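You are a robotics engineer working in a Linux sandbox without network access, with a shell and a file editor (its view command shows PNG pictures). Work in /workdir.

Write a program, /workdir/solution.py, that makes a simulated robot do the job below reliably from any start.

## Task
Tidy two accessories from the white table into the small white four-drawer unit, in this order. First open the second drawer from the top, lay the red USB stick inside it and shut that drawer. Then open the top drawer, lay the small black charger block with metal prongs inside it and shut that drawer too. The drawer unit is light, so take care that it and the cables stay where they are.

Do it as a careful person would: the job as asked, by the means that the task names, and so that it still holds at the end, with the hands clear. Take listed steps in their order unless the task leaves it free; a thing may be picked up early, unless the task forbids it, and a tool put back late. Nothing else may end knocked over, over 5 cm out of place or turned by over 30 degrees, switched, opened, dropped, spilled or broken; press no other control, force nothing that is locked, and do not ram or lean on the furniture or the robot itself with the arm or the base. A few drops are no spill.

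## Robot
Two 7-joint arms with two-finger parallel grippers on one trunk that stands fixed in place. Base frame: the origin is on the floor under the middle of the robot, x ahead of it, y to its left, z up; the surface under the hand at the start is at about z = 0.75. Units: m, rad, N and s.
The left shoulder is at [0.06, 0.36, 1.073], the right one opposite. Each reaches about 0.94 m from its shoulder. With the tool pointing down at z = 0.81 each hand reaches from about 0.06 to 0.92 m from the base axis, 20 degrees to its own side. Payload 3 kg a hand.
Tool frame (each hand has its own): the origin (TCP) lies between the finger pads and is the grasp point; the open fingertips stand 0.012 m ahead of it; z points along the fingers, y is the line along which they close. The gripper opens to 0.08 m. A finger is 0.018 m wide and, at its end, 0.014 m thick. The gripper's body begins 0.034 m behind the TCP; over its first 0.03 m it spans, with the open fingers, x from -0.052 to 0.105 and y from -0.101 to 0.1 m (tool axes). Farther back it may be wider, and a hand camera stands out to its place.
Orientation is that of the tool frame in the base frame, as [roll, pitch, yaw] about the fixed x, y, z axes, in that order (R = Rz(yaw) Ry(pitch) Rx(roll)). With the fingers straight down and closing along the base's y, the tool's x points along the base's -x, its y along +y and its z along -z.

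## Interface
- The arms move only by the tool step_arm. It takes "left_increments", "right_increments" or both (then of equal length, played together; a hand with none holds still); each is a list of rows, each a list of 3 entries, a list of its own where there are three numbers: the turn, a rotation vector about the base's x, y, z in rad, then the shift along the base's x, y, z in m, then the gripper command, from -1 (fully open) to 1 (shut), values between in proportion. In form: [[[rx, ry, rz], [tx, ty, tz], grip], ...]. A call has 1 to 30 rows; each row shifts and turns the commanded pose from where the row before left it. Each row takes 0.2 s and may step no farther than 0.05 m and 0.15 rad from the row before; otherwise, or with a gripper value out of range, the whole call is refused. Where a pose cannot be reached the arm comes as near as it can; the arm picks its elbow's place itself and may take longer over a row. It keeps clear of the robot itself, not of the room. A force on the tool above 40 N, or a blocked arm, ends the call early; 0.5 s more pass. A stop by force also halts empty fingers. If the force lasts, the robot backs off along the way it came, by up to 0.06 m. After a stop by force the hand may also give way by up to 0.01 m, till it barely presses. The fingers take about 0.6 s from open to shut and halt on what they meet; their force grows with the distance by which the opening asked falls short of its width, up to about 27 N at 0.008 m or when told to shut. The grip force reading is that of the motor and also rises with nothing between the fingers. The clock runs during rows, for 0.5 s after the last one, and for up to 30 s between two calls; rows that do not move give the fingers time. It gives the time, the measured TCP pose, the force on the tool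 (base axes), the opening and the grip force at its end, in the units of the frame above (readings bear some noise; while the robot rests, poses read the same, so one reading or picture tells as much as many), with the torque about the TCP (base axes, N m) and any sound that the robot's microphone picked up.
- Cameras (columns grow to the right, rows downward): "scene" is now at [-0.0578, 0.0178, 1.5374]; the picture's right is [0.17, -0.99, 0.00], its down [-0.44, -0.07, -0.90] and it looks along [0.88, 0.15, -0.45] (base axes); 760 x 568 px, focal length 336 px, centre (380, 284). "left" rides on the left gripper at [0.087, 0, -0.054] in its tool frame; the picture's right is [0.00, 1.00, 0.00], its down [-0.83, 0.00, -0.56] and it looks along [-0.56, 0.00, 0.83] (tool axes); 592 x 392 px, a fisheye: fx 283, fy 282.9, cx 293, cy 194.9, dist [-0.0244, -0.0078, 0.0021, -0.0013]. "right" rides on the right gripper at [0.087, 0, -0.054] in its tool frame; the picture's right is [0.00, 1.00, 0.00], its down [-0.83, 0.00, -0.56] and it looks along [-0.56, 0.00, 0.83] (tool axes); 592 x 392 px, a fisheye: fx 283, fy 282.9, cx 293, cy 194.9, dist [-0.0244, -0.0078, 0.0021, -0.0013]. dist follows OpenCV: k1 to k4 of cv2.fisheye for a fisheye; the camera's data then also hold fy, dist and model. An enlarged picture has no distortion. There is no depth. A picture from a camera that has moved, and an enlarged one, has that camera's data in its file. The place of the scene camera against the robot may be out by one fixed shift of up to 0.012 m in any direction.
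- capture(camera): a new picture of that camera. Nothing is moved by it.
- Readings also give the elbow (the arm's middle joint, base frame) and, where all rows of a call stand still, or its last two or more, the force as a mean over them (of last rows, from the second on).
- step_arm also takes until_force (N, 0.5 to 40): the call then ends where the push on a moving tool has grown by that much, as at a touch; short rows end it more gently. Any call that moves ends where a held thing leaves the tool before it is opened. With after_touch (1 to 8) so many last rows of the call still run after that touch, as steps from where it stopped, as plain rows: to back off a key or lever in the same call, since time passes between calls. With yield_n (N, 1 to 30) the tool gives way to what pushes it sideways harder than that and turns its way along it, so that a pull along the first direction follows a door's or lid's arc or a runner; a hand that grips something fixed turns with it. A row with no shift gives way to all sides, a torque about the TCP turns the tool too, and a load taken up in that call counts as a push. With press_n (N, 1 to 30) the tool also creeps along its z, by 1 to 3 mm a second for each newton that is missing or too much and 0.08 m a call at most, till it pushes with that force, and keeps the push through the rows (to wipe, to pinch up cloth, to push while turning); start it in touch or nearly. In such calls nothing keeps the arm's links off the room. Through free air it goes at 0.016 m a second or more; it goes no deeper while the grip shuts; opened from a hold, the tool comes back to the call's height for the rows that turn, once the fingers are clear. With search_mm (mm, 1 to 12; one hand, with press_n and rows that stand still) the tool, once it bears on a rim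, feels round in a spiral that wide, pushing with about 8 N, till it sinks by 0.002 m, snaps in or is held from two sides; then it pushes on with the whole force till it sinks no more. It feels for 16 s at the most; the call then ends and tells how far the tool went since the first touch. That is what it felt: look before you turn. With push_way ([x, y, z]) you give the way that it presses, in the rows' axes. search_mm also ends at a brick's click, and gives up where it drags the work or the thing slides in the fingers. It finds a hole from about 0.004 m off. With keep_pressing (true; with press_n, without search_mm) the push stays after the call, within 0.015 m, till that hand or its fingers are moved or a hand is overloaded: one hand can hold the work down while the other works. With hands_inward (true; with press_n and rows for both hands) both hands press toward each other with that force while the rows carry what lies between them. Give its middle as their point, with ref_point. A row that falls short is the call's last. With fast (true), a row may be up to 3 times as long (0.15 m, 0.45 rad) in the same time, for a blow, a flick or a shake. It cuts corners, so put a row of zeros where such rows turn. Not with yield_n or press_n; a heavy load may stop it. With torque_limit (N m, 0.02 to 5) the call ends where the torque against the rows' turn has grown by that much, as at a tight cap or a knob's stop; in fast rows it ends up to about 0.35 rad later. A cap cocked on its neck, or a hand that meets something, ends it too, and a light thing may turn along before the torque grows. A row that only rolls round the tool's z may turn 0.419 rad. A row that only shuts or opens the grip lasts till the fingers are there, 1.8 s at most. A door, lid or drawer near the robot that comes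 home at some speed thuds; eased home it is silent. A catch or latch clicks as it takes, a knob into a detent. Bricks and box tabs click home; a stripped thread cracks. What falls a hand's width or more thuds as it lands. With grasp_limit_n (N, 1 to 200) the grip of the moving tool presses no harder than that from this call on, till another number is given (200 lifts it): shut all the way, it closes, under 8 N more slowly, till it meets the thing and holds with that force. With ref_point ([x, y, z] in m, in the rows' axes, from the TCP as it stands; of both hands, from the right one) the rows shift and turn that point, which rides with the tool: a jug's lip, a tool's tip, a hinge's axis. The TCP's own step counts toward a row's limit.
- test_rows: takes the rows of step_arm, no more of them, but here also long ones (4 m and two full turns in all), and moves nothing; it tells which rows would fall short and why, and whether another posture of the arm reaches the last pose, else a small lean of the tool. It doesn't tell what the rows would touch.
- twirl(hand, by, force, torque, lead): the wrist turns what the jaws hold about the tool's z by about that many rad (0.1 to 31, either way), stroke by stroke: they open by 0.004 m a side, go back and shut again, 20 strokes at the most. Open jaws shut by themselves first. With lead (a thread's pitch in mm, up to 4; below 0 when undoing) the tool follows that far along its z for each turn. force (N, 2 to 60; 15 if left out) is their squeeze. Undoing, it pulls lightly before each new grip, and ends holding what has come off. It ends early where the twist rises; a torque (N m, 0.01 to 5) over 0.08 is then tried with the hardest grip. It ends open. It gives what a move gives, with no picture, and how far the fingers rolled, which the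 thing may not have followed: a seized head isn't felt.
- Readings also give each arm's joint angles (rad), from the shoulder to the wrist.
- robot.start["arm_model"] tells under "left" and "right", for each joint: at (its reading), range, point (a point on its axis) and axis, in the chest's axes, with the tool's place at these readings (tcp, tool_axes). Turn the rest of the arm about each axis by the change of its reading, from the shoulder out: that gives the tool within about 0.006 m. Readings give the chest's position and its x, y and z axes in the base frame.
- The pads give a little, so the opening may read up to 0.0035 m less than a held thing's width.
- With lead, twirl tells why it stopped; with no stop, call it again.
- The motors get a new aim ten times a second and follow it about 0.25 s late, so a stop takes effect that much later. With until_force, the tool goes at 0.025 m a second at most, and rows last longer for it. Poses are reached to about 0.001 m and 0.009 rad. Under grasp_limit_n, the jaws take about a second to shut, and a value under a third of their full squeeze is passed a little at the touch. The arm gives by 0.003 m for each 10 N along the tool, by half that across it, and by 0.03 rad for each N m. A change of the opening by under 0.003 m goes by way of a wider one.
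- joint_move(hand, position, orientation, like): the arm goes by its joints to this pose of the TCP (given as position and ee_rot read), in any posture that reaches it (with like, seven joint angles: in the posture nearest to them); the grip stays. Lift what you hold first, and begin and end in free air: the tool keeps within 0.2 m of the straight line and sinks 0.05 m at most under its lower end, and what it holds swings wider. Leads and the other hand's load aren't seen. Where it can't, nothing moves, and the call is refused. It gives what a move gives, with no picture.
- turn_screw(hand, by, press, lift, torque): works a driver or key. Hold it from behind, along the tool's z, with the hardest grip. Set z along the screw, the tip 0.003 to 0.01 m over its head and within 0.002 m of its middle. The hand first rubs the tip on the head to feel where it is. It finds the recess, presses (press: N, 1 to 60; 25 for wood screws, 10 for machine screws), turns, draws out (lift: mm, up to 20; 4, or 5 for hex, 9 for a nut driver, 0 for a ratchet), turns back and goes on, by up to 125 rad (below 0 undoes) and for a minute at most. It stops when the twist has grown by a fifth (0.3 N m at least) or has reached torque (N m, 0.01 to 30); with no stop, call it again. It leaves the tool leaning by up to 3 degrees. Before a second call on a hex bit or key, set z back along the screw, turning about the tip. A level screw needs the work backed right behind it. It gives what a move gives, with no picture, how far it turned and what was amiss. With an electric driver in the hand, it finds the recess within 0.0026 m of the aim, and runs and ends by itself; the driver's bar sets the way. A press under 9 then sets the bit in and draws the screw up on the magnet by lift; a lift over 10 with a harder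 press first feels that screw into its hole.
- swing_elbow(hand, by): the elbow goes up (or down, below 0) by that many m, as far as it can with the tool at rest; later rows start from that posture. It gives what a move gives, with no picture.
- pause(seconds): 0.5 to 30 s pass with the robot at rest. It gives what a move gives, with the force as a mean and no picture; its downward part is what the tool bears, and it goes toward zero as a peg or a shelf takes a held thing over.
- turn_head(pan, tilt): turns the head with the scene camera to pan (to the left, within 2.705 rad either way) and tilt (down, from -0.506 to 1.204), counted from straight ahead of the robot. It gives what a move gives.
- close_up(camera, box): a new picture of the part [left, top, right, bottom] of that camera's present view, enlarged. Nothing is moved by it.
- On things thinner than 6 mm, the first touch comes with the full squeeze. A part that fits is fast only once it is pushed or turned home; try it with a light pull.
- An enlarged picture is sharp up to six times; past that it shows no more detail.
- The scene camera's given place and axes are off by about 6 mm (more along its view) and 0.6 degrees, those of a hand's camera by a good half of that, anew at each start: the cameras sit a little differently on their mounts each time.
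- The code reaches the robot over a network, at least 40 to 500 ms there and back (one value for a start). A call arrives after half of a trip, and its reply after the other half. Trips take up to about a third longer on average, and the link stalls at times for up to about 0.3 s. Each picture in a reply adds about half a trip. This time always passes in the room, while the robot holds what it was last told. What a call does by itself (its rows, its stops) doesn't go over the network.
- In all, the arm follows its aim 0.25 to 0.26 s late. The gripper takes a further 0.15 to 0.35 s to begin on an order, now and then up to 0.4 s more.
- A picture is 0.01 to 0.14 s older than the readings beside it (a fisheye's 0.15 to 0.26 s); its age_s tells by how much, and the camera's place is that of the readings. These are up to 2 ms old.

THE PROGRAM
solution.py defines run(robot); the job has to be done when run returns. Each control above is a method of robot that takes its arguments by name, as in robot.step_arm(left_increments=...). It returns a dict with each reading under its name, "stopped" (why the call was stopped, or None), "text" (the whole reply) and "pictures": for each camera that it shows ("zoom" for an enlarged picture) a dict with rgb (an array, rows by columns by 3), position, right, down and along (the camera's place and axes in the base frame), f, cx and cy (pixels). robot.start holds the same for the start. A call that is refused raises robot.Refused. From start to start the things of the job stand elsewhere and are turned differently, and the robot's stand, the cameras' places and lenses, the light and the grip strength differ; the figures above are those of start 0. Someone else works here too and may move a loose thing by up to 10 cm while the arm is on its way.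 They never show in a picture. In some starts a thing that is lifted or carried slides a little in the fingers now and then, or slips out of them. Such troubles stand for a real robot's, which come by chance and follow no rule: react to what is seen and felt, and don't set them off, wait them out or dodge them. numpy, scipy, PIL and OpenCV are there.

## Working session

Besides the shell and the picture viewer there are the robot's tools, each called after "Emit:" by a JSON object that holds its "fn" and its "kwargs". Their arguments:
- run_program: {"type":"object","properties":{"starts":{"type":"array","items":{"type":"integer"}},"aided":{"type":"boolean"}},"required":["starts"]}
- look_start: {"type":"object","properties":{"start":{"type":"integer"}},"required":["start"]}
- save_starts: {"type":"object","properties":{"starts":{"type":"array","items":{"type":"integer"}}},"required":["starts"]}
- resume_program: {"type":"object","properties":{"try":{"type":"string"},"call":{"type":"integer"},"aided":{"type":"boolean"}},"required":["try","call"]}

Start 0 reads:
clock: 0.0
left_position: [0.4988, 0.174, 1.0823]
left_ee_rot: [-3.141, 0.0, 3.142]
left_ft_force: [0.5, 0.0, 0.2]
left_ft_torque: [0.02, -0.02, 0.01]
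left_width: 0.0799
left_gripper_force: 0.1
left_joint angles: [0.281, -0.222, 0.113, 2.286, 0.028, 1.075, 0.379]
left_elbow: [0.0697, 0.3466, 1.399]
right_position: [0.465, -0.2261, 1.126]
right_ee_rot: [-3.142, 0.0, 3.142]
right_ft_force: [0.7, -0.7, 0.7]
right_ft_torque: [-0.03, 0.0, 0.01]
right_width: 0.0799
right_gripper_force: 0.0
right_joint angles: [0.18, -0.41, 0.124, 2.349, 0.052, 1.199, 0.274]
right_elbow: [0.0056, -0.358, 1.394]
chest position: [0.0001, -0.0002, 1.073]
chest axes: [[1.0, 0.0, 0.0], [0.0, 1.0, 0.0], [0.0, 0.0, 1.0]]
head pan, tilt: [0.166, 0.461]
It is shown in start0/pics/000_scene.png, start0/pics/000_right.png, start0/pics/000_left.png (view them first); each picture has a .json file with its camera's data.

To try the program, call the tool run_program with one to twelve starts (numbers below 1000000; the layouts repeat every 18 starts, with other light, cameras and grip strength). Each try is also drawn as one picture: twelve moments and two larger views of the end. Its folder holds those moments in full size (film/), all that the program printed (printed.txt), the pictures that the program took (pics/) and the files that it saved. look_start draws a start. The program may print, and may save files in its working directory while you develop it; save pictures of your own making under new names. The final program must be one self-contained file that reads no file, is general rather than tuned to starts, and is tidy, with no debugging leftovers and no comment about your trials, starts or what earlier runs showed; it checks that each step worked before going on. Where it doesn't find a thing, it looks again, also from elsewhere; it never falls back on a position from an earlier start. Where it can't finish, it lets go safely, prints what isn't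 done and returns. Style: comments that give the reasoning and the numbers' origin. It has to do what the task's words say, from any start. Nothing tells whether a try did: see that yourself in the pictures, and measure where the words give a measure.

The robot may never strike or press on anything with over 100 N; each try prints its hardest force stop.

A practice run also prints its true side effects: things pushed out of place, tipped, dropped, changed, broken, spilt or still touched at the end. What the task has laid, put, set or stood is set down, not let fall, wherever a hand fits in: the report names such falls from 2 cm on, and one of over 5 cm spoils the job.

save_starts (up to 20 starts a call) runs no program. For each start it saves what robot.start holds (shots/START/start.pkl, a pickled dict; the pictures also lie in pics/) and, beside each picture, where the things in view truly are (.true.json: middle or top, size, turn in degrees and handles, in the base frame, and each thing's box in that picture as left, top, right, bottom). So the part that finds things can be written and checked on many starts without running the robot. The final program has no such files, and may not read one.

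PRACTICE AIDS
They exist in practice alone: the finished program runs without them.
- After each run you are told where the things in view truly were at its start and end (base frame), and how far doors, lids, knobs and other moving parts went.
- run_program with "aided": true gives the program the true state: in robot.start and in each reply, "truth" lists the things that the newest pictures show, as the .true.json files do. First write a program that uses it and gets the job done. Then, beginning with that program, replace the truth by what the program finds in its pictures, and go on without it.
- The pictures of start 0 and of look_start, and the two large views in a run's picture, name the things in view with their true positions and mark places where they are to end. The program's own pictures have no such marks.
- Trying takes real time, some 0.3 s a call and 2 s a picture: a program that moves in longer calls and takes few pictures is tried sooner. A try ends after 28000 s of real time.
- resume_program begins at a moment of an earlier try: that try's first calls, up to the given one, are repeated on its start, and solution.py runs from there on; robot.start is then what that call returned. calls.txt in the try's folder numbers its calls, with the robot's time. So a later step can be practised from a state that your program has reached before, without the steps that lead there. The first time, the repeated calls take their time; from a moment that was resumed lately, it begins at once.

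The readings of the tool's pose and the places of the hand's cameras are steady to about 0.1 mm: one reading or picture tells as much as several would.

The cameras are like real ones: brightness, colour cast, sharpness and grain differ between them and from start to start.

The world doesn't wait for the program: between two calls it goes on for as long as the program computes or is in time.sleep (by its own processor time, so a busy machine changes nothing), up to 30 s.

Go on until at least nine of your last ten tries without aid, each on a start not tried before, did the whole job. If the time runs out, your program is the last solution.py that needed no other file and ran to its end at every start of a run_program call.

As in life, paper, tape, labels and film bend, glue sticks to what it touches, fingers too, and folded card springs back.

```bash
cd /workdir; ls -laR . | head -50; cat start0/pics/*.json; nproc; python3 -c "import cv2, numpy, scipy; print(cv2.__version__, numpy.__version__, scipy.__version__)"; python3 --version
```

```text
.:
total 16
drwxr-xr-x  4 agent agent 4096 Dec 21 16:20 .
drwxr-xr-x 22 root  root  4096 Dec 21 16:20 ..
drwxr-xr-x  2 agent agent 4096 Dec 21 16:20 pics
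drwxr-xr-x  3 agent agent 4096 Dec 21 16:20 start0

./pics:
total 8
drwxr-xr-x 2 agent agent 4096 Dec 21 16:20 .
drwxr-xr-x 4 agent agent 4096 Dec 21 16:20 ..

./start0:
total 12
drwxr-xr-x 3 agent agent 4096 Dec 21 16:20 .
drwxr-xr-x 4 agent agent 4096 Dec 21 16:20 ..
drwxr-xr-x 2 agent agent 4096 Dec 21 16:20 pics

./start0/pics:
total 1196
drwxr-xr-x 2 agent agent   4096 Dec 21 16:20 .
drwxr-xr-x 3 agent agent   4096 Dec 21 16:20 ..
-rw-r--r-- 1 agent agent    274 Jan  1  1970 000_left.json
-rw-r--r-- 1 agent agent 345101 Jan  1  1970 000_left.png
-rw-r--r-- 1 agent agent    275 Jan  1  1970 000_right.json
-rw-r--r-- 1 agent agent 300305 Jan  1  1970 000_right.png
-rw-r--r-- 1 agent agent    197 Jan  1  1970 000_scene.json
-rw-r--r-- 1 agent agent 550485 Jan  1  1970 000_scene.png
{"position": [0.4131, 0.1743, 1.1349], "right": [-0.0007, 1.0, -0.0008], "down": [0.8277, 0.001, 0.5611], "along": [0.5611, -0.0003, -0.8277], "f": 283.0, "cx": 293.0, "cy": 194.9, "fy": 282.9, "dist": [-0.0244, -0.0078, 0.0021, -0.0013], "model": "fisheye", "age_s": 0.168}{"position": [0.3779, -0.2264, 1.1793], "right": [-0.0008, 1.0, -0.001], "down": [0.8276, 0.0012, 0.5613], "along": [0.5613, -0.0004, -0.8276], "f": 283.0, "cx": 293.0, "cy": 194.9, "fy": 282.9, "dist": [-0.0244, -0.0078, 0.0021, -0.0013], "model": "fisheye", "age_s": 0.189}{"position": [-0.0578, 0.0178, 1.5374], "right": [0.1656, -0.9862, 0.0], "down": [-0.439, -0.0737, -0.8955], "along": [0.8831, 0.1483, -0.4451], "f": 336.2, "cx": 380.0, "cy": 284.0, "age_s": 0.04}2
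4.12.0 2.3.5 1.16.1
Python 3.13.15
```

View /workdir/start0/pics/000_scene.png

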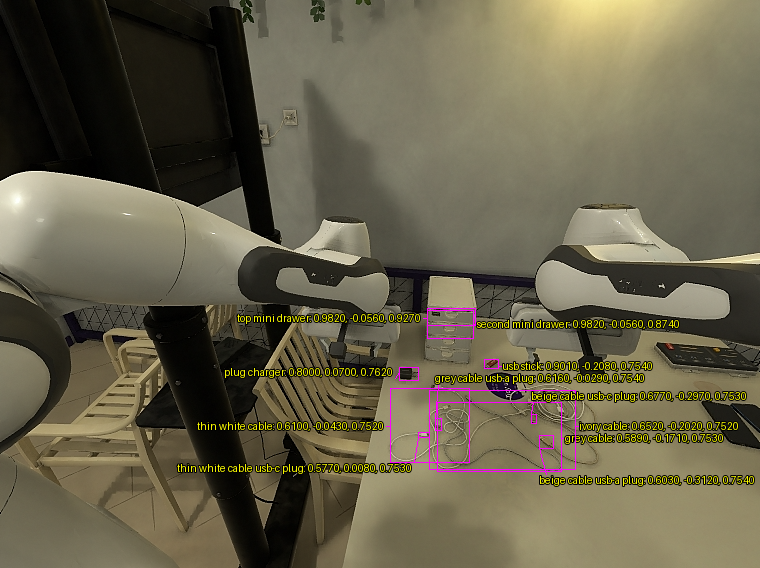

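View /workdir/start0/pics/000_left.png

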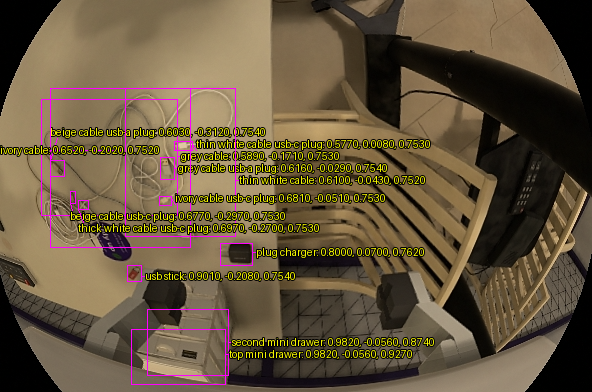

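View /workdir/start0/pics/000_right.png

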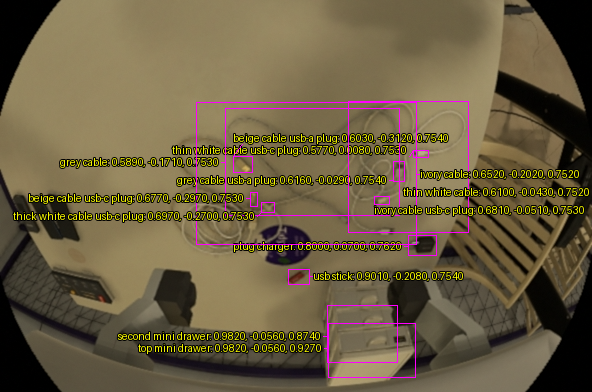

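Emit:
{"fn": "save_starts", "kwargs": {"starts": [0,1,2,3,4,5,6,7,8,9,10,11,12,13,14,15,16,17]}}

```text
shots/0: start.pkl, pics/000_scene.true.json, pics/000_right.true.json, pics/000_left.true.json
shots/1: start.pkl, pics/000_scene.true.json, pics/000_right.true.json, pics/000_left.true.json
shots/2: start.pkl, pics/000_scene.true.json, pics/000_right.true.json, pics/000_left.true.json
shots/3: start.pkl, pics/000_scene.true.json, pics/000_right.true.json, pics/000_left.true.json
shots/4: start.pkl, pics/000_scene.true.json, pics/000_right.true.json, pics/000_left.true.json
shots/5: start.pkl, pics/000_scene.true.json, pics/000_right.true.json, pics/000_left.true.json
shots/6: start.pkl, pics/000_scene.true.json, pics/000_right.true.json, pics/000_left.true.json
shots/7: start.pkl, pics/000_scene.true.json, pics/000_right.true.json, pics/000_left.true.json
shots/8: start.pkl, pics/000_scene.true.json, pics/000_right.true.json, pics/000_left.true.json
shots/9: start.pkl, pics/000_scene.true.json, pics/000_right.true.json, pics/000_left.true.json
shots/10: start.pkl, pics/000_scene.true.json, pics/000_right.true.json, pics/000_left.true.json
shots/11: start.pkl, pics/000_scene.true.json, pics/000_right.true.json, pics/000_left.true.json
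shots/12: start.pkl, pics/000_scene.true.json, pics/000_right.true.json, pics/000_left.true.json
shots/13: start.pkl, pics/000_scene.true.json, pics/000_right.true.json, pics/000_left.true.json
shots/14: start.pkl, pics/000_scene.true.json, pics/000_right.true.json, pics/000_left.true.json
shots/15: start.pkl, pics/000_scene.true.json, pics/000_right.true.json, pics/000_left.true.json
shots/16: start.pkl, pics/000_scene.true.json, pics/000_right.true.json, pics/000_left.true.json
shots/17: start.pkl, pics/000_scene.true.json, pics/000_right.true.json, pics/000_left.true.json
```

```bash
cd /workdir; ls -R shots/0; cat shots/0/pics/000_scene.true.json; python3 -c "
import pickle
s=pickle.load(open('shots/0/start.pkl','rb'))
for k,v in s.items():
    if k=='pictures':
        for c,p in v.items(): print(c,{a:(b if a!='rgb' else b.shape) for a,b in p.items()})
    else: print(k,v)
"
```

```text
shots/0:
pics
start.pkl

shots/0/pics:
000_left.json
000_left.png
000_left.true.json
000_right.json
000_right.png
000_right.true.json
000_scene.json
000_scene.png
000_scene.true.json
{"time_s": 0.0, "things": [{"name": "second mini drawer", "centre": [0.982, -0.056, 0.874], "handles": [[0.88, -0.056, 0.892]], "moves": "slides", "axis": [-1.0, 0.01, 0.0], "now": 0.0, "shut_open": [0.0, 0.15], "box": [427, 310, 473, 338]}, {"name": "usb stick", "centre": [0.901, -0.208, 0.754], "size": [0.058, 0.018, 0.009], "yaw": 137.0, "tilt": 0, "foot_top_z": [0.75, 0.759], "box": [484, 359, 498, 368]}, {"name": "top mini drawer", "centre": [0.982, -0.056, 0.927], "handles": [[0.88, -0.056, 0.944]], "moves": "slides", "axis": [-1.0, 0.01, 0.0], "now": 0.0, "shut_open": [0.0, 0.15], "box": [427, 308, 475, 325]}, {"name": "plug charger", "centre": [0.8, 0.07, 0.762], "size": [0.062, 0.036, 0.024],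 "yaw": -90.0, "tilt": 0, "foot_top_z": [0.75, 0.774], "box": [399, 367, 418, 380]}, {"name": "thin white cable usb-c plug", "centre": [0.577, 0.008, 0.753], "size": [0.011, 0.006, 0.029], "yaw": 4.0, "tilt": 90, "foot_top_z": [0.75, 0.756], "box": [418, 432, 429, 437]}, {"name": "grey cable", "centre": [0.589, -0.171, 0.753], "corners": [[0.66, -0.225, 0.754], [0.651, -0.034, 0.754], [0.512, -0.064, 0.753], [0.535, -0.327, 0.752]], "top_z": 0.757, "box": [437, 402, 561, 471]}, {"name": "grey cable usb-a plug", "centre": [0.616, -0.029, 0.754], "size": [0.016, 0.008, 0.036], "yaw": -88.0, "tilt": 90, "foot_top_z": [0.75, 0.758], "box": [435, 418, 441, 430]}, {"name": "beige cable usb-a plug", "centre": [0.603, -0.312, 0.754], "size": [0.016, 0.008, 0.036], "yaw": 132.0, "tilt": 90, "foot_top_z": [0.75, 0.758], "box": [539, 435, 553, 448]}, {"name": "thin white cable", "centre": [0.61, -0.043, 0.752], "corners": [[0.76, -0.043, 0.754], [0.516, 0.092, 0.751], [0.494, 0.044, 0.751], [0.719, -0.105, 0.752]], "top_z": 0.756, "box": [390, 388, 469, 462]}, {"name": "ivory cable", "centre": [0.652, -0.202, 0.752], "corners": [[0.795, -0.375, 0.752], [0.645, -0.006, 0.752], [0.489, -0.043, 0.752], [0.724, -0.421, 0.752]], "top_z": 0.758, "box": [429, 390, 575, 469]}, {"name": "beige cable usb-c plug", "centre": [0.677, -0.297, 0.753], "size": [0.011, 0.006, 0.029], "yaw": -104.0, "tilt": 90, "foot_top_z": [0.75, 0.756], "box": [531, 414, 536, 423]}, {"name": "ivory cable usb-c plug", "centre": [0.681, -0.051, 0.753], "size": [0.011, 0.006, 0.029], "yaw": 27.0, "tilt": 90, "foot_top_z": [0.75, 0.756]}, {"name": "thick white cable usb-c plug", "centre": [0.697, -0.27, 0.753], "size": [0.011, 0.006, 0.029], "yaw": -42.0, "tilt": 90, "foot_top_z": [0.75, 0.756]}]}stopped None
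text clock: 0.0
left_position: [0.4988, 0.174, 1.0823]
left_ee_rot: [-3.141, 0.0, 3.142]
left_ft_force: [0.5, 0.0, 0.2]
left_ft_torque: [0.02, -0.02, 0.01]
left_width: 0.0799
left_gripper_force: 0.1
left_joint angles: [0.281, -0.222, 0.113, 2.286, 0.028, 1.075, 0.379]
left_elbow: [0.0697, 0.3466, 1.399]
right_position: [0.465, -0.2261, 1.126]
right_ee_rot: [-3.142, 0.0, 3.142]
right_ft_force: [0.7, -0.7, 0.7]
right_ft_torque: [-0.03, 0.0, 0.01]
right_width: 0.0799
right_gripper_force: 0.0
right_joint angles: [0.18, -0.41, 0.124, 2.349, 0.052, 1.199, 0.274]
right_elbow: [0.0056, -0.358, 1.394]
chest position: [0.0001, -0.0002, 1.073]
chest axes: [[1.0, 0.0, 0.0], [0.0, 1.0, 0.0], [0.0, 0.0, 1.0]]
head pan, tilt: [0.166, 0.461]
clock 0.0
left_position [0.4988, 0.174, 1.0823]
left_ee_rot [-3.141, 0.0, 3.142]
left_ft_force [0.5, 0.0, 0.2]
left_ft_torque [0.02, -0.02, 0.01]
left_width 0.0799
left_gripper_force 0.1
left_joint angles [0.281, -0.222, 0.113, 2.286, 0.028, 1.075, 0.379]
left_elbow [0.0697, 0.3466, 1.399]
right_position [0.465, -0.2261, 1.126]
right_ee_rot [-3.142, 0.0, 3.142]
right_ft_force [0.7, -0.7, 0.7]
right_ft_torque [-0.03, 0.0, 0.01]
right_width 0.0799
right_gripper_force 0.0
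right_joint angles [0.18, -0.41, 0.124, 2.349, 0.052, 1.199, 0.274]
right_elbow [0.0056, -0.358, 1.394]
chest position [0.0001, -0.0002, 1.073]
chest axes [[1.0, 0.0, 0.0], [0.0, 1.0, 0.0], [0.0, 0.0, 1.0]]
head pan, tilt [0.166, 0.461]
scene {'position': array([-0.0578,  0.0178,  1.5374]), 'right': array([ 0.1656, -0.9862,  0.    ]), 'down': array([-0.439 , -0.0737, -0.8955]), 'along': array([ 0.8831,  0.1483, -0.4451]), 'f': 336.2, 'cx': 380.0, 'cy': 284.0, 'age_s': 0.04, 'rgb': (568, 760, 3)}
right {'position': array([ 0.3779, -0.2264,  1.1793]), 'right': array([-8.e-04,  1.e+00, -1.e-03]), 'down': array([0.8276, 0.0012, 0.5613]), 'along': array([ 5.613e-01, -4.000e-04, -8.276e-01]), 'f': 283.0, 'cx': 293.0, 'cy': 194.9, 'fy': 282.9, 'dist': array([-0.0244, -0.0078,  0.0021, -0.0013]), 'model': 'fisheye', 'age_s': 0.189, 'rgb': (392, 592, 3)}
left {'position': array([0.4131, 0.1743, 1.1349]), 'right': array([-7.e-04,  1.e+00, -8.e-04]), 'down': array([0.8277, 0.001 , 0.5611]), 'along': array([ 5.611e-01, -3.000e-04, -8.277e-01]), 'f': 283.0, 'cx': 293.0, 'cy': 194.9, 'fy': 282.9, 'dist': array([-0.0244, -0.0078,  0.0021, -0.0013]), 'model': 'fisheye', 'age_s': 0.168, 'rgb': (392, 592, 3)}
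arm_model {'left': {'at': [0.28135, -0.22131, 0.11327, 2.28603, 0.02827, 1.07582, 0.37839], 'range': [[-2.86234, 2.86234], [-1.72788, 1.72788], [-2.86234, 2.86234], [0.10472, 3.03687], [-2.86234, 2.86234], [-0.57596, 3.12414], [-3.64774, 2.07694]], 'point': [[0.06, 0.36, 0.0], [0.06, 0.36, 0.0], [-0.0066, 0.3793, 0.3083], [0.0676, 0.3481, 0.3263], [0.4171, 0.2066, 0.2164], [0.4171, 0.2066, 0.2164], [0.4989, 0.1741, 0.1094]], 'axis': [[0.0, 0.0, -1.0], [0.2777, 0.9607, 0.0], [0.2109, -0.0609, -0.9756], [0.3817, 0.9239, 0.0248], [-0.8177, 0.3251, 0.4752], [0.3694, 0.9293, 0.0], [0.0001, 0.0, 1.0]], 'slides': [False, False, False, False, False, False, False], 'tcp': [0.4989, 0.1741, 0.0094], 'tool_axes': [[-1.0, 0.0, 0.0001], [0.0, 1.0, 0.0], [-0.0001, 0.0, -1.0]]}, 'right': {'at': [0.17959, -0.40945, 0.12357, 2.34921, 0.05271, 1.19974, 0.27384], 'range': [[-2.86234, 2.86234], [-1.72788, 1.72788], [-2.86234, 2.86234], [0.10472, 3.03687], [-2.86234, 2.86234], [-0.57596, 3.12414], [-3.64774, 2.07694]], 'point': [[0.06, -0.36, 0.0], [0.06, -0.36, 0.0], [-0.0638, -0.3825, 0.2899], [0.0083, -0.3591, 0.3225], [0.3804, -0.25, 0.26], [0.3804, -0.25, 0.26], [0.4651, -0.2262, 0.153]], 'axis': [[0.0, 0.0, 1.0], [-0.1786, 0.9839, 0.0], [-0.3918, -0.0711, 0.9173], [-0.2885, 0.9562, -0.049], [0.8972, 0.252, -0.3627], [-0.2704, 0.9627, 0.0], [-0.0002, 0.0, -1.0]], 'slides': [False, False, False, False, False, False, False], 'tcp': [0.4651, -0.2262, 0.053], 'tool_axes': [[-1.0, -0.0001, 0.0002], [-0.0001, 1.0, 0.0], [-0.0002, 0.0, -1.0]]}}
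```

```bash
cd /workdir; python3 -c "
import pickle,json,numpy as np
for i in range(18):
    s=pickle.load(open(f'shots/{i}/start.pkl','rb'))
    T={}
    for c in ['scene','left','right']:
        for t in json.load(open(f'shots/{i}/pics/000_{c}.true.json'))['things']:
            T[t['name']]=t
    print(i,'L',s['left_position'],'R',s['right_position'],s['head pan, tilt'],s['chest position'], s['pictures']['scene']['position'],s['pictures']['scene']['f'])
    for n in ['top mini drawer','second mini drawer','usb stick','plug charger']:
        t=T.get(n)
        if t: print('   ',n,{k:v for k,v in t.items() if k in('centre','handles','axis','size','yaw','tilt','foot_top_z','now')})
    print('    others',[n for n in T if 'cable' not in n and n not in ['top mini drawer','second mini drawer','usb stick','plug charger']])
"
python3 -c "
from PIL import Image
for k in range(3):
    im=Image.new('RGB',(760*2,568*3))
    for j in range(6):
        i=k*6+j
        im.paste(Image.open(f'/workdir/shots/{i}/pics/000_scene.png'),((j%2)*760,(j//2)*568))
    im.save(f'/tmp/m{k}.png')
"
```

```text
0 L [0.4988, 0.174, 1.0823] R [0.465, -0.2261, 1.126] [0.166, 0.461] [0.0001, -0.0002, 1.073] [-0.0578  0.0178  1.5374] 336.2
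    top mini drawer {'centre': [0.982, -0.056, 0.927], 'handles': [[0.88, -0.056, 0.944]], 'axis': [-1.0, 0.01, 0.0], 'now': 0.0}
    second mini drawer {'centre': [0.982, -0.056, 0.874], 'handles': [[0.88, -0.056, 0.892]], 'axis': [-1.0, 0.01, 0.0], 'now': 0.0}
    usb stick {'centre': [0.901, -0.208, 0.754], 'size': [0.058, 0.018, 0.009], 'yaw': 137.0, 'tilt': 0, 'foot_top_z': [0.75, 0.759]}
    plug charger {'centre': [0.8, 0.07, 0.762], 'size': [0.062, 0.036, 0.024], 'yaw': -90.0, 'tilt': 0, 'foot_top_z': [0.75, 0.774]}
    others []
1 L [0.5348, 0.1883, 1.101] R [0.5219, -0.257, 1.1237] [0.264, 0.747] [-0.0001, -0.0001, 1.0729] [-0.0712  0.0251  1.508 ] 389.0
    top mini drawer {'centre': [0.982, -0.006, 0.927], 'handles': [[0.88, -0.006, 0.944]], 'axis': [-1.0, 0.01, 0.0], 'now': 0.0}
    second mini drawer {'centre': [0.982, -0.006, 0.874], 'handles': [[0.88, -0.006, 0.892]], 'axis': [-1.0, 0.01, 0.0], 'now': 0.0}
    usb stick {'centre': [0.887, -0.143, 0.754], 'size': [0.058, 0.018, 0.009], 'yaw': -27.0, 'tilt': 0, 'foot_top_z': [0.75, 0.759]}
    plug charger {'centre': [0.8, 0.12, 0.762], 'size': [0.062, 0.036, 0.024], 'yaw': -90.0, 'tilt': 0, 'foot_top_z': [0.75, 0.774]}
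    others []
2 L [0.5518, 0.296, 1.109] R [0.6508, -0.22, 1.0946] [0.136, 0.602] [-0.0002, -0.0001, 1.073] [-0.0619  0.014   1.5224] 290.9
    top mini drawer {'centre': [0.932, 0.043, 0.927], 'handles': [[0.83, 0.044, 0.944]], 'axis': [-1.0, 0.01, 0.0], 'now': 0.0}
    second mini drawer {'centre': [0.932, 0.043, 0.874], 'handles': [[0.83, 0.044, 0.892]], 'axis': [-1.0, 0.01, 0.0], 'now': 0.0}
    usb stick {'centre': [0.954, -0.257, 0.754], 'size': [0.058, 0.018, 0.009], 'yaw': 72.0, 'tilt': 0, 'foot_top_z': [0.75, 0.759]}
    plug charger {'centre': [0.75, 0.17, 0.762], 'size': [0.062, 0.036, 0.024], 'yaw': -90.0, 'tilt': 0, 'foot_top_z': [0.75, 0.774]}
    others []
3 L [0.6436, 0.2224, 1.0812] R [0.5637, -0.2879, 1.177] [0.024, 0.827] [-0.0001, -0.0, 1.0729] [-0.0726  0.0023  1.5006] 300.3
    top mini drawer {'centre': [0.982, -0.006, 0.927], 'handles': [[0.88, -0.006, 0.944]], 'axis': [-1.0, 0.01, 0.0], 'now': 0.0}
    second mini drawer {'centre': [0.982, -0.006, 0.874], 'handles': [[0.88, -0.006, 0.892]], 'axis': [-1.0, 0.01, 0.0], 'now': 0.0}
    usb stick {'centre': [0.898, -0.354, 0.754], 'size': [0.058, 0.018, 0.009], 'yaw': 55.0, 'tilt': 0, 'foot_top_z': [0.75, 0.759]}
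    plug charger {'centre': [0.8, 0.12, 0.762], 'size': [0.062, 0.036, 0.024], 'yaw': -90.0, 'tilt': 0, 'foot_top_z': [0.75, 0.774]}
    others []
4 L [0.5371, 0.2593, 1.0923] R [0.6208, -0.2119, 1.1383] [-0.253, 0.75] [-0.0001, -0.0, 1.0728] [-0.0712 -0.0241  1.5077] 318.2
    top mini drawer {'centre': [0.932, 0.043, 0.927], 'handles': [[0.83, 0.044, 0.944]], 'axis': [-1.0, 0.01, 0.0], 'now': 0.0}
    second mini drawer {'centre': [0.932, 0.043, 0.874], 'handles': [[0.83, 0.044, 0.892]], 'axis': [-1.0, 0.01, 0.0], 'now': 0.0}
    usb stick {'centre': [0.95, -0.271, 0.754], 'size': [0.058, 0.018, 0.009], 'yaw': 63.0, 'tilt': 0, 'foot_top_z': [0.75, 0.759]}
    plug charger {'centre': [0.75, 0.17, 0.762], 'size': [0.062, 0.036, 0.024], 'yaw': -90.0, 'tilt': 0, 'foot_top_z': [0.75, 0.774]}
    others []
5 L [0.5407, 0.2776, 1.1774] R [0.5472, -0.1871, 1.1094] [0.131, 0.604] [-0.0002, 0.0001, 1.0731] [-0.0619  0.0135  1.5223] 322.9
    top mini drawer {'centre': [0.932, 0.043, 0.927], 'handles': [[0.83, 0.044, 0.944]], 'axis': [-1.0, 0.01, 0.0], 'now': 0.0}
    second mini drawer {'centre': [0.932, 0.043, 0.874], 'handles': [[0.83, 0.044, 0.892]], 'axis': [-1.0, 0.01, 0.0], 'now': 0.0}
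    usb stick {'centre': [0.906, -0.356, 0.754], 'size': [0.058, 0.018, 0.009], 'yaw': 7.0, 'tilt': 0, 'foot_top_z': [0.75, 0.759]}
    plug charger {'centre': [0.75, 0.17, 0.762], 'size': [0.062, 0.036, 0.024], 'yaw': -90.0, 'tilt': 0, 'foot_top_z': [0.75, 0.774]}
    others []
6 L [0.4959, 0.2283, 1.1563] R [0.6036, -0.2828, 1.1294] [-0.052, 0.815] [-0.0, 0.0, 1.0728] [-0.072  -0.0049  1.5016] 367.9
    top mini drawer {'centre': [0.982, -0.007, 0.927], 'handles': [[0.88, -0.006, 0.944]], 'axis': [-1.0, 0.01, 0.0], 'now': 0.0}
    second mini drawer {'centre': [0.982, -0.007, 0.874], 'handles': [[0.88, -0.006, 0.892]], 'axis': [-1.0, 0.01, 0.0], 'now': 0.0}
    usb stick {'centre': [0.959, -0.293, 0.754], 'size': [0.058, 0.018, 0.009], 'yaw': 135.0, 'tilt': 0, 'foot_top_z': [0.75, 0.759]}
    plug charger {'centre': [0.8, 0.12, 0.762], 'size': [0.062, 0.036, 0.024], 'yaw': -90.0, 'tilt': 0, 'foot_top_z': [0.75, 0.774]}
    others []
7 L [0.5916, 0.2439, 1.1699] R [0.5322, -0.2858, 1.1715] [0.077, 0.668] [-0.0001, -0.0, 1.0729] [-0.0641  0.0076  1.5159] 350.9
    top mini drawer {'centre': [0.982, -0.006, 0.927], 'handles': [[0.88, -0.006, 0.944]], 'axis': [-1.0, 0.01, 0.0], 'now': 0.0}
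    second mini drawer {'centre': [0.982, -0.006, 0.874], 'handles': [[0.88, -0.006, 0.892]], 'axis': [-1.0, 0.01, 0.0], 'now': 0.0}
    usb stick {'centre': [0.927, -0.243, 0.754], 'size': [0.058, 0.018, 0.009], 'yaw': 20.0, 'tilt': 0, 'foot_top_z': [0.75, 0.759]}
    plug charger {'centre': [0.8, 0.12, 0.762], 'size': [0.062, 0.036, 0.024], 'yaw': -90.0, 'tilt': 0, 'foot_top_z': [0.75, 0.774]}
    others []
8 L [0.6436, 0.2009, 1.0792] R [0.5021, -0.2151, 1.1688] [0.016, 0.548] [-0.0001, -0.0001, 1.0731] [-0.0589  0.0017  1.5282] 380.8
    top mini drawer {'centre': [0.982, -0.057, 0.927], 'handles': [[0.88, -0.056, 0.944]], 'axis': [-1.0, 0.01, 0.0], 'now': 0.0}
    second mini drawer {'centre': [0.982, -0.057, 0.874], 'handles': [[0.88, -0.056, 0.892]], 'axis': [-1.0, 0.01, 0.0], 'now': 0.0}
    usb stick {'centre': [0.96, -0.259, 0.754], 'size': [0.058, 0.018, 0.009], 'yaw': 84.0, 'tilt': 0, 'foot_top_z': [0.75, 0.759]}
    plug charger {'centre': [0.8, 0.07, 0.762], 'size': [0.062, 0.036, 0.024], 'yaw': -90.0, 'tilt': 0, 'foot_top_z': [0.75, 0.774]}
    others []
9 L [0.6062, 0.2599, 1.1104] R [0.634, -0.2086, 1.1749] [-0.012, 0.66] [0.0, -0.0, 1.073] [-6.3400e-02 -1.2000e-03  1.5166e+00] 305.4
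    top mini drawer {'centre': [0.982, -0.007, 0.927], 'handles': [[0.88, -0.006, 0.944]], 'axis': [-1.0, 0.01, 0.0], 'now': 0.0}
    second mini drawer {'centre': [0.982, -0.007, 0.874], 'handles': [[0.88, -0.006, 0.892]], 'axis': [-1.0, 0.01, 0.0], 'now': 0.0}
    usb stick {'centre': [0.91, -0.168, 0.754], 'size': [0.058, 0.018, 0.009], 'yaw': -131.0, 'tilt': 0, 'foot_top_z': [0.75, 0.759]}
    plug charger {'centre': [0.8, 0.12, 0.762], 'size': [0.062, 0.036, 0.024], 'yaw': -90.0, 'tilt': 0, 'foot_top_z': [0.75, 0.774]}
    others []
10 L [0.5683, 0.2653, 1.144] R [0.6486, -0.2343, 1.0776] [0.218, 0.682] [-0.0, 0.0, 1.0729] [-0.0669  0.0214  1.5143] 369.0
    top mini drawer {'centre': [0.932, 0.043, 0.927], 'handles': [[0.83, 0.044, 0.944]], 'axis': [-1.0, 0.01, 0.0], 'now': 0.0}
    second mini drawer {'centre': [0.932, 0.043, 0.874], 'handles': [[0.83, 0.044, 0.892]], 'axis': [-1.0, 0.01, 0.0], 'now': 0.0}
    usb stick {'centre': [0.939, -0.235, 0.754], 'size': [0.058, 0.018, 0.009], 'yaw': 51.0, 'tilt': 0, 'foot_top_z': [0.75, 0.759]}
    plug charger {'centre': [0.75, 0.17, 0.762], 'size': [0.062, 0.036, 0.024], 'yaw': -90.0, 'tilt': 0, 'foot_top_z': [0.75, 0.774]}
    others []
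11 L [0.5092, 0.2293, 1.088] R [0.5405, -0.2991, 1.1022] [0.234, 0.836] [0.0001, -0.0001, 1.0729] [-0.0756  0.021   1.4997] 359.7
    top mini drawer {'centre': [0.982, -0.006, 0.927], 'handles': [[0.88, -0.006, 0.944]], 'axis': [-1.0, 0.01, 0.0], 'now': 0.0}
    second mini drawer {'centre': [0.982, -0.006, 0.874], 'handles': [[0.88, -0.006, 0.892]], 'axis': [-1.0, 0.01, 0.0], 'now': 0.0}
    usb stick {'centre': [0.947, -0.217, 0.754], 'size': [0.058, 0.018, 0.009], 'yaw': -141.0, 'tilt': 0, 'foot_top_z': [0.75, 0.759]}
    plug charger {'centre': [0.8, 0.12, 0.762], 'size': [0.062, 0.036, 0.024], 'yaw': -90.0, 'tilt': 0, 'foot_top_z': [0.75, 0.774]}
    others ['drawer']
12 L [0.5941, 0.2903, 1.0855] R [0.594, -0.1639, 1.1694] [-0.251, 0.763] [0.0001, -0.0, 1.073] [-0.0717 -0.0236  1.5066] 302.8
    top mini drawer {'centre': [0.982, 0.093, 0.927], 'handles': [[0.88, 0.094, 0.944]], 'axis': [-1.0, 0.01, 0.0], 'now': 0.0}
    second mini drawer {'centre': [0.982, 0.093, 0.874], 'handles': [[0.88, 0.094, 0.892]], 'axis': [-1.0, 0.01, 0.0], 'now': 0.0}
    usb stick {'centre': [0.891, -0.248, 0.754], 'size': [0.058, 0.018, 0.009], 'yaw': -121.0, 'tilt': 0, 'foot_top_z': [0.75, 0.759]}
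    plug charger {'centre': [0.8, 0.22, 0.762], 'size': [0.062, 0.036, 0.024], 'yaw': -90.0, 'tilt': 0, 'foot_top_z': [0.75, 0.774]}
    others []
13 L [0.5747, 0.2256, 1.16] R [0.5049, -0.2271, 1.1527] [-0.337, 0.681] [-0.0001, -0.0, 1.073] [-0.07   -0.0328  1.5145] 318.2
    top mini drawer {'centre': [0.982, -0.057, 0.927], 'handles': [[0.88, -0.056, 0.944]], 'axis': [-1.0, 0.01, 0.0], 'now': 0.0}
    second mini drawer {'centre': [0.982, -0.057, 0.874], 'handles': [[0.88, -0.056, 0.892]], 'axis': [-1.0, 0.01, 0.0], 'now': 0.0}
    usb stick {'centre': [0.904, -0.479, 0.754], 'size': [0.058, 0.018, 0.009], 'yaw': -147.0, 'tilt': 0, 'foot_top_z': [0.75, 0.759]}
    plug charger {'centre': [0.8, 0.07, 0.762], 'size': [0.062, 0.036, 0.024], 'yaw': -90.0, 'tilt': 0, 'foot_top_z': [0.75, 0.774]}
    others []
14 L [0.591, 0.318, 1.1099] R [0.6334, -0.2076, 1.0831] [-0.037, 0.817] [0.0001, -0.0001, 1.073] [-0.072  -0.0033  1.5015] 327.9
    top mini drawer {'centre': [0.932, 0.144, 0.927], 'handles': [[0.83, 0.144, 0.944]], 'axis': [-1.0, 0.01, 0.0], 'now': 0.0}
    second mini drawer {'centre': [0.932, 0.144, 0.874], 'handles': [[0.83, 0.144, 0.892]], 'axis': [-1.0, 0.01, 0.0], 'now': 0.0}
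    usb stick {'centre': [0.95, -0.213, 0.754], 'size': [0.058, 0.018, 0.009], 'yaw': 118.0, 'tilt': 0, 'foot_top_z': [0.75, 0.759]}
    plug charger {'centre': [0.75, 0.27, 0.762], 'size': [0.062, 0.036, 0.024], 'yaw': -90.0, 'tilt': 0, 'foot_top_z': [0.75, 0.774]}
    others []
15 L [0.5581, 0.2834, 1.1223] R [0.5076, -0.1704, 1.1784] [-0.094, 0.469] [0.0002, 0.0, 1.0732] [-0.057  -0.0101  1.5364] 314.6
    top mini drawer {'centre': [0.982, 0.093, 0.927], 'handles': [[0.88, 0.094, 0.944]], 'axis': [-1.0, 0.01, 0.0], 'now': 0.0}
    second mini drawer {'centre': [0.982, 0.093, 0.874], 'handles': [[0.88, 0.094, 0.892]], 'axis': [-1.0, 0.01, 0.0], 'now': 0.0}
    usb stick {'centre': [0.949, -0.29, 0.754], 'size': [0.058, 0.018, 0.009], 'yaw': -111.0, 'tilt': 0, 'foot_top_z': [0.75, 0.759]}
    plug charger {'centre': [0.8, 0.22, 0.762], 'size': [0.062, 0.036, 0.024], 'yaw': -90.0, 'tilt': 0, 'foot_top_z': [0.75, 0.774]}
    others []
16 L [0.447, 0.2676, 1.1646] R [0.6061, -0.2015, 1.1266] [-0.22, 0.777] [-0.0, 0.0001, 1.073] [-0.0718 -0.0206  1.5053] 322.0
    top mini drawer {'centre': [0.932, 0.143, 0.927], 'handles': [[0.83, 0.144, 0.944]], 'axis': [-1.0, 0.01, 0.0], 'now': 0.0}
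    second mini drawer {'centre': [0.932, 0.143, 0.874], 'handles': [[0.83, 0.144, 0.892]], 'axis': [-1.0, 0.01, 0.0], 'now': 0.0}
    usb stick {'centre': [0.942, -0.303, 0.754], 'size': [0.058, 0.018, 0.009], 'yaw': 93.0, 'tilt': 0, 'foot_top_z': [0.75, 0.759]}
    plug charger {'centre': [0.75, 0.27, 0.762], 'size': [0.062, 0.036, 0.024], 'yaw': -90.0, 'tilt': 0, 'foot_top_z': [0.75, 0.774]}
    others []
17 L [0.667, 0.208, 1.0882] R [0.4889, -0.2692, 1.0907] [0.279, 0.852] [-0.0, -0.0001, 1.073] [-0.0776  0.0248  1.4984] 349.9
    top mini drawer {'centre': [0.982, -0.007, 0.927], 'handles': [[0.88, -0.006, 0.944]], 'axis': [-1.0, 0.01, 0.0], 'now': 0.0}
    second mini drawer {'centre': [0.982, -0.007, 0.874], 'handles': [[0.88, -0.006, 0.892]], 'axis': [-1.0, 0.01, 0.0], 'now': 0.0}
    usb stick {'centre': [0.896, -0.182, 0.754], 'size': [0.058, 0.018, 0.009], 'yaw': -111.0, 'tilt': 0, 'foot_top_z': [0.75, 0.759]}
    plug charger {'centre': [0.8, 0.12, 0.762], 'size': [0.062, 0.036, 0.024], 'yaw': -90.0, 'tilt': 0, 'foot_top_z': [0.75, 0.774]}
    others ['drawer']
```

View /tmp/m0.png

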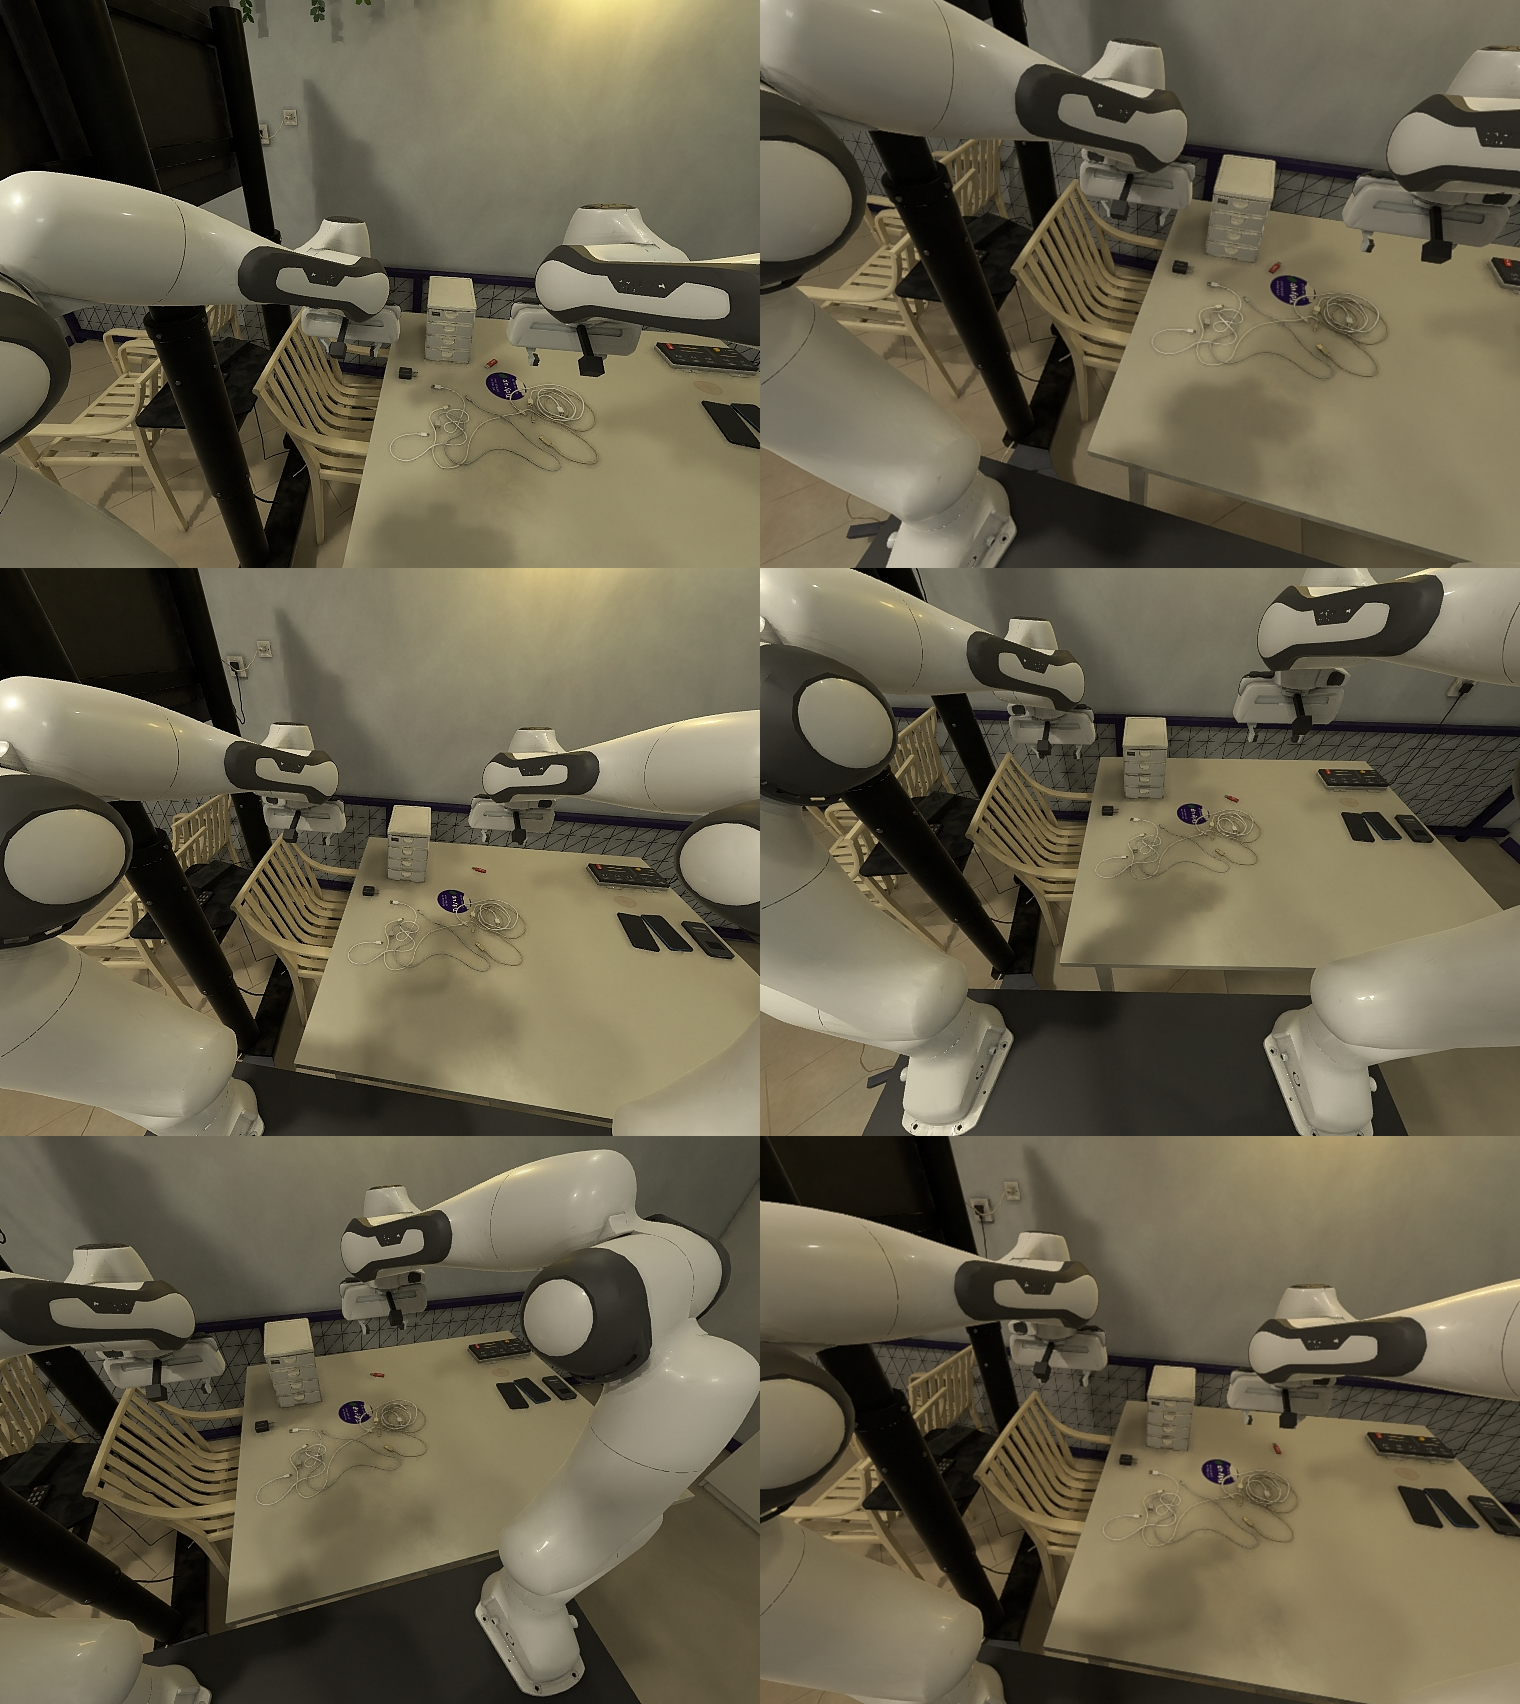

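```bash
mkdir -p /workdir/dev; cd /workdir; cat > dev/lib.py <<'EOF'
import numpy as np, cv2, pickle, math
from scipy.spatial.transform import Rotation as Rot
def Rof(rpy): return Rot.from_euler('xyz', rpy).as_matrix()
def toolR(z, y):
    z=np.array(z,float); z/=np.linalg.norm(z); y=np.array(y,float); y-=z*(y@z); y/=np.linalg.norm(y)
    return np.column_stack([np.cross(y,z),y,z])
class Bot:
    def __init__(s, robot):
        s.r=robot; s.last=dict(robot.start); s.grip={'left':-1,'right':-1}
    def pose(s,h): return np.array(s.last[h+'_position']), Rof(s.last[h+'_ee_rot'])
    def rows(s,h,p,R,g=None,step=0.04,rstep=0.13):
        p0,R0=s.pose(h)
        if R is None: R=R0
        if g is not None: s.grip[h]=g
        d=np.array(p)-p0; rv=Rot.from_matrix(R@R0.T).as_rotvec()
        n=max(1,math.ceil(np.linalg.norm(d)/step),math.ceil(np.linalg.norm(rv)/rstep))
        return [[(rv/n).tolist(),(d/n).tolist(),s.grip[h]] for _ in range(n)]
    def move(s,h,p,R=None,g=None,step=0.04,rstep=0.13,**kw):
        rows=s.rows(h,p,R,g,step,rstep)
        for i in range(0,len(rows),30):
            o=s.r.step_arm(**{h+'_increments':rows[i:i+30]},**kw); s.last.update(o)
            if o['stopped']: print('STOP',o['stopped']); break
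        print(h,'->',np.round(p,4),'at',s.last[h+'_position'],s.last[h+'_ee_rot'],'F',s.last[h+'_ft_force'],'T',s.last[h+'_ft_torque'],'w',s.last[h+'_width'],'q',s.last[h+'_joint angles'],'t',s.last['clock'])
        return o
EOF
cat dev/lib.py > solution.py; cat >> solution.py <<'EOF'
def run(robot):
    b=Bot(robot)
    o=robot.turn_head(pan=-0.08,tilt=0.62); print(o['text']); print(o['pictures'].keys())
    o=robot.close_up(camera='scene',box=[320,220,446,340]); print(o['text'])
    o=robot.close_up(camera='scene',box=[280,260,480,410])
    R=toolR([np.cos(0.5),0,-np.sin(0.5)],[0,1,0])
    o=b.move('right',[0.68,-0.056,0.95],R); print(o['text']); print(o['pictures'].keys())
    o=robot.capture(camera='right')
    R=toolR([np.cos(0.9),0,-np.sin(0.9)],[0,-1,0])
    print(robot.test_rows(right_increments=b.rows('right',[0.68,-0.056,0.95],R))['text'])
    R=toolR([np.cos(0.6),0,-np.sin(0.6)],[0,1,0])
    o=b.move('right',[0.80,-0.056,0.90],R)
    o=robot.capture(camera='right')
    o=robot.close_up(camera='right',box=[146,100,446,390])
EOF
```

```text
(no output)
```

Emit:
{"fn": "run_program", "kwargs": {"starts": [0], "aided": true}}

```text
start 0: the program ran to its end; ended at 9 s after 9 calls; force stops 0; side effects: none; picture: runs/002_start0/film.png
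truly, at the start (base frame, m): second mini drawer middle [0.982, -0.056, 0.874], slid to 0.0 (shut 0.0, open 0.15); usb stick middle [0.901, -0.208, 0.754], turned 137.0 degrees; top mini drawer middle [0.982, -0.056, 0.927], slid to 0.0 (shut 0.0, open 0.15); plug charger middle [0.8, 0.07, 0.762], turned -90.0 degrees; thin white cable usb-c plug middle [0.577, 0.008, 0.753], turned 4.0 degrees; grey cable middle [0.589, -0.171, 0.753]; grey cable usb-a plug middle [0.616, -0.029, 0.754], turned -88.0 degrees; beige cable usb-a plug middle [0.603, -0.312, 0.754], turned 132.0 degrees; thin white cable middle [0.61, -0.043, 0.752]; ivory cable middle [0.652, -0.202, 0.752]; beige cable usb-c plug middle [0.677, -0.297, 0.753], turned -104.0 degrees; ivory cable usb-c plug middle [0.681, -0.051, 0.753], turned 27.0 degrees; thick white cable usb-c plug middle [0.697, -0.27, 0.753], turned -42.0 degrees
truly, at the end (base frame, m): second mini drawer middle [0.982, -0.056, 0.874], slid to 0.0 (shut 0.0, open 0.15); usb stick middle [0.901, -0.208, 0.754], turned 137.0 degrees; top mini drawer middle [0.982, -0.056, 0.927], slid to 0.0 (shut 0.0, open 0.15); plug charger middle [0.8, 0.07, 0.762], turned -90.0 degrees; thin white cable usb-a plug middle [0.761, -0.025, 0.754], turned 177.0 degrees; grey cable usb-c plug middle [0.727, -0.121, 0.753], turned 131.0 degrees; ivory cable usb-c plug middle [0.681, -0.051, 0.753], turned 27.0 degrees; third mini drawer middle [0.982, -0.056, 0.822], slid to 0.0 (shut 0.0, open 0.15); mini drawer unit middle [1.001, -0.056, 0.864], turned -90.0 degrees; bottom mini drawer middle [0.982, -0.056, 0.769], slid to 0.0 (shut 0.0, open 0.15); grey cable usb-a plug middle [0.616, -0.029, 0.754], turned -88.0 degrees; thin white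 cable middle [0.61, -0.043, 0.752]; ivory cable middle [0.652, -0.202, 0.752]; thin white cable usb-c plug middle [0.577, 0.008, 0.753], turned 4.0 degrees; thick white cable usb-c plug middle [0.697, -0.27, 0.753], turned -42.0 degrees; grey cable middle [0.589, -0.171, 0.753]
truly, parts that move: second mini drawer slides from 0 (shut) to 150 (open) mm: 0 at the start, 0 to 0 on the way, 0 at the end; top mini drawer slides from 0 (shut) to 150 (open) mm: 0 at the start, 0 to 0 on the way, 0 at the end; third mini drawer slides from 0 (shut) to 150 (open) mm: 0 at the start, 0 to 0 on the way, 0 at the end; bottom mini drawer slides from 0 (shut) to 150 (open) mm: 0 at the start, 0 to 0 on the way, 0 at the end
clock: 1.4
left_position: [0.4988, 0.174, 1.0823]
left_ee_rot: [-3.141, 0.0, 3.142]
left_ft_force: [-1.0, 0.0, 0.6]
left_ft_torque: [-0.03, -0.01, 0.03]
left_width: 0.0799
left_gripper_force: 0.0
left_joint angles: [0.281, -0.222, 0.113, 2.286, 0.028, 1.075, 0.379]
left_elbow: [0.0697, 0.3466, 1.399]
right_position: [0.465, -0.2261, 1.126]
right_ee_rot: [-3.142, 0.0, 3.142]
right_ft_force: [-0.1, 0.3, 0.8]
right_ft_torque: [0.02, -0.03, -0.05]
right_width: 0.0799
right_gripper_force: 0.0
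right_joint angles: [0.18, -0.41, 0.124, 2.349, 0.052, 1.199, 0.274]
right_elbow: [0.0056, -0.358, 1.394]
chest position: [0.0001, -0.0002, 1.073]
chest axes: [[1.0, 0.0, 0.0], [0.0, 1.0, 0.0], [0.0, 0.0, 1.0]]
head pan, tilt: [-0.08, 0.62]
dict_keys([])
4.73 times; it has an f, cx and cy of its own
right -> [ 0.68  -0.056  0.95 ] at [0.6804, -0.0521, 0.9521] [-3.133, 1.068, -3.133] F [-0.7, 1.0, 0.6] T [-0.05, 0.03, -0.09] w 0.0799 q [-0.438, 0.721, 1.054, 2.026, -2.241, 0.897, 2.056] t 5.5
clock: 5.5
left_position: [0.4983, 0.1743, 1.0832]
left_ee_rot: [-3.141, 0.001, 3.142]
left_ft_force: [-1.1, 0.2, 1.6]
left_ft_torque: [-0.05, -0.04, -0.02]
left_width: 0.0799
left_gripper_force: 0.2
left_joint angles: [0.281, -0.222, 0.113, 2.286, 0.028, 1.075, 0.379]
left_elbow: [0.0675, 0.3464, 1.3982]
right_position: [0.6804, -0.0521, 0.9521]
right_ee_rot: [-3.133, 1.068, -3.133]
right_ft_force: [-0.7, 1.0, 0.6]
right_ft_torque: [-0.05, 0.03, -0.09]
right_width: 0.0799
right_gripper_force: 0.1
right_joint angles: [-0.438, 0.721, 1.054, 2.026, -2.241, 0.897, 2.056]
right_elbow: [0.3038, -0.3941, 1.2846]
right joints allow a turn about the tool's z of: [0.524, -5.934]
chest position: [-0.0004, 0.0001, 1.073]
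chest axes: [[1.0, -0.0002, 0.0004], [0.0002, 1.0, -0.0003], [-0.0004, 0.0003, 1.0]]
head pan, tilt: [-0.08, 0.62]
dict_keys([])
every row is in reach
right -> [ 0.8   -0.056  0.9  ] at [0.799, -0.0598, 0.8989] [3.14, 0.974, 3.136] F [0.2, 0.1, 0.1] T [0.01, 0.06, 0.03] w 0.0799 q [-0.278, 1.042, 0.902, 1.55, -2.178, 0.745, 1.77] t 7.7
```

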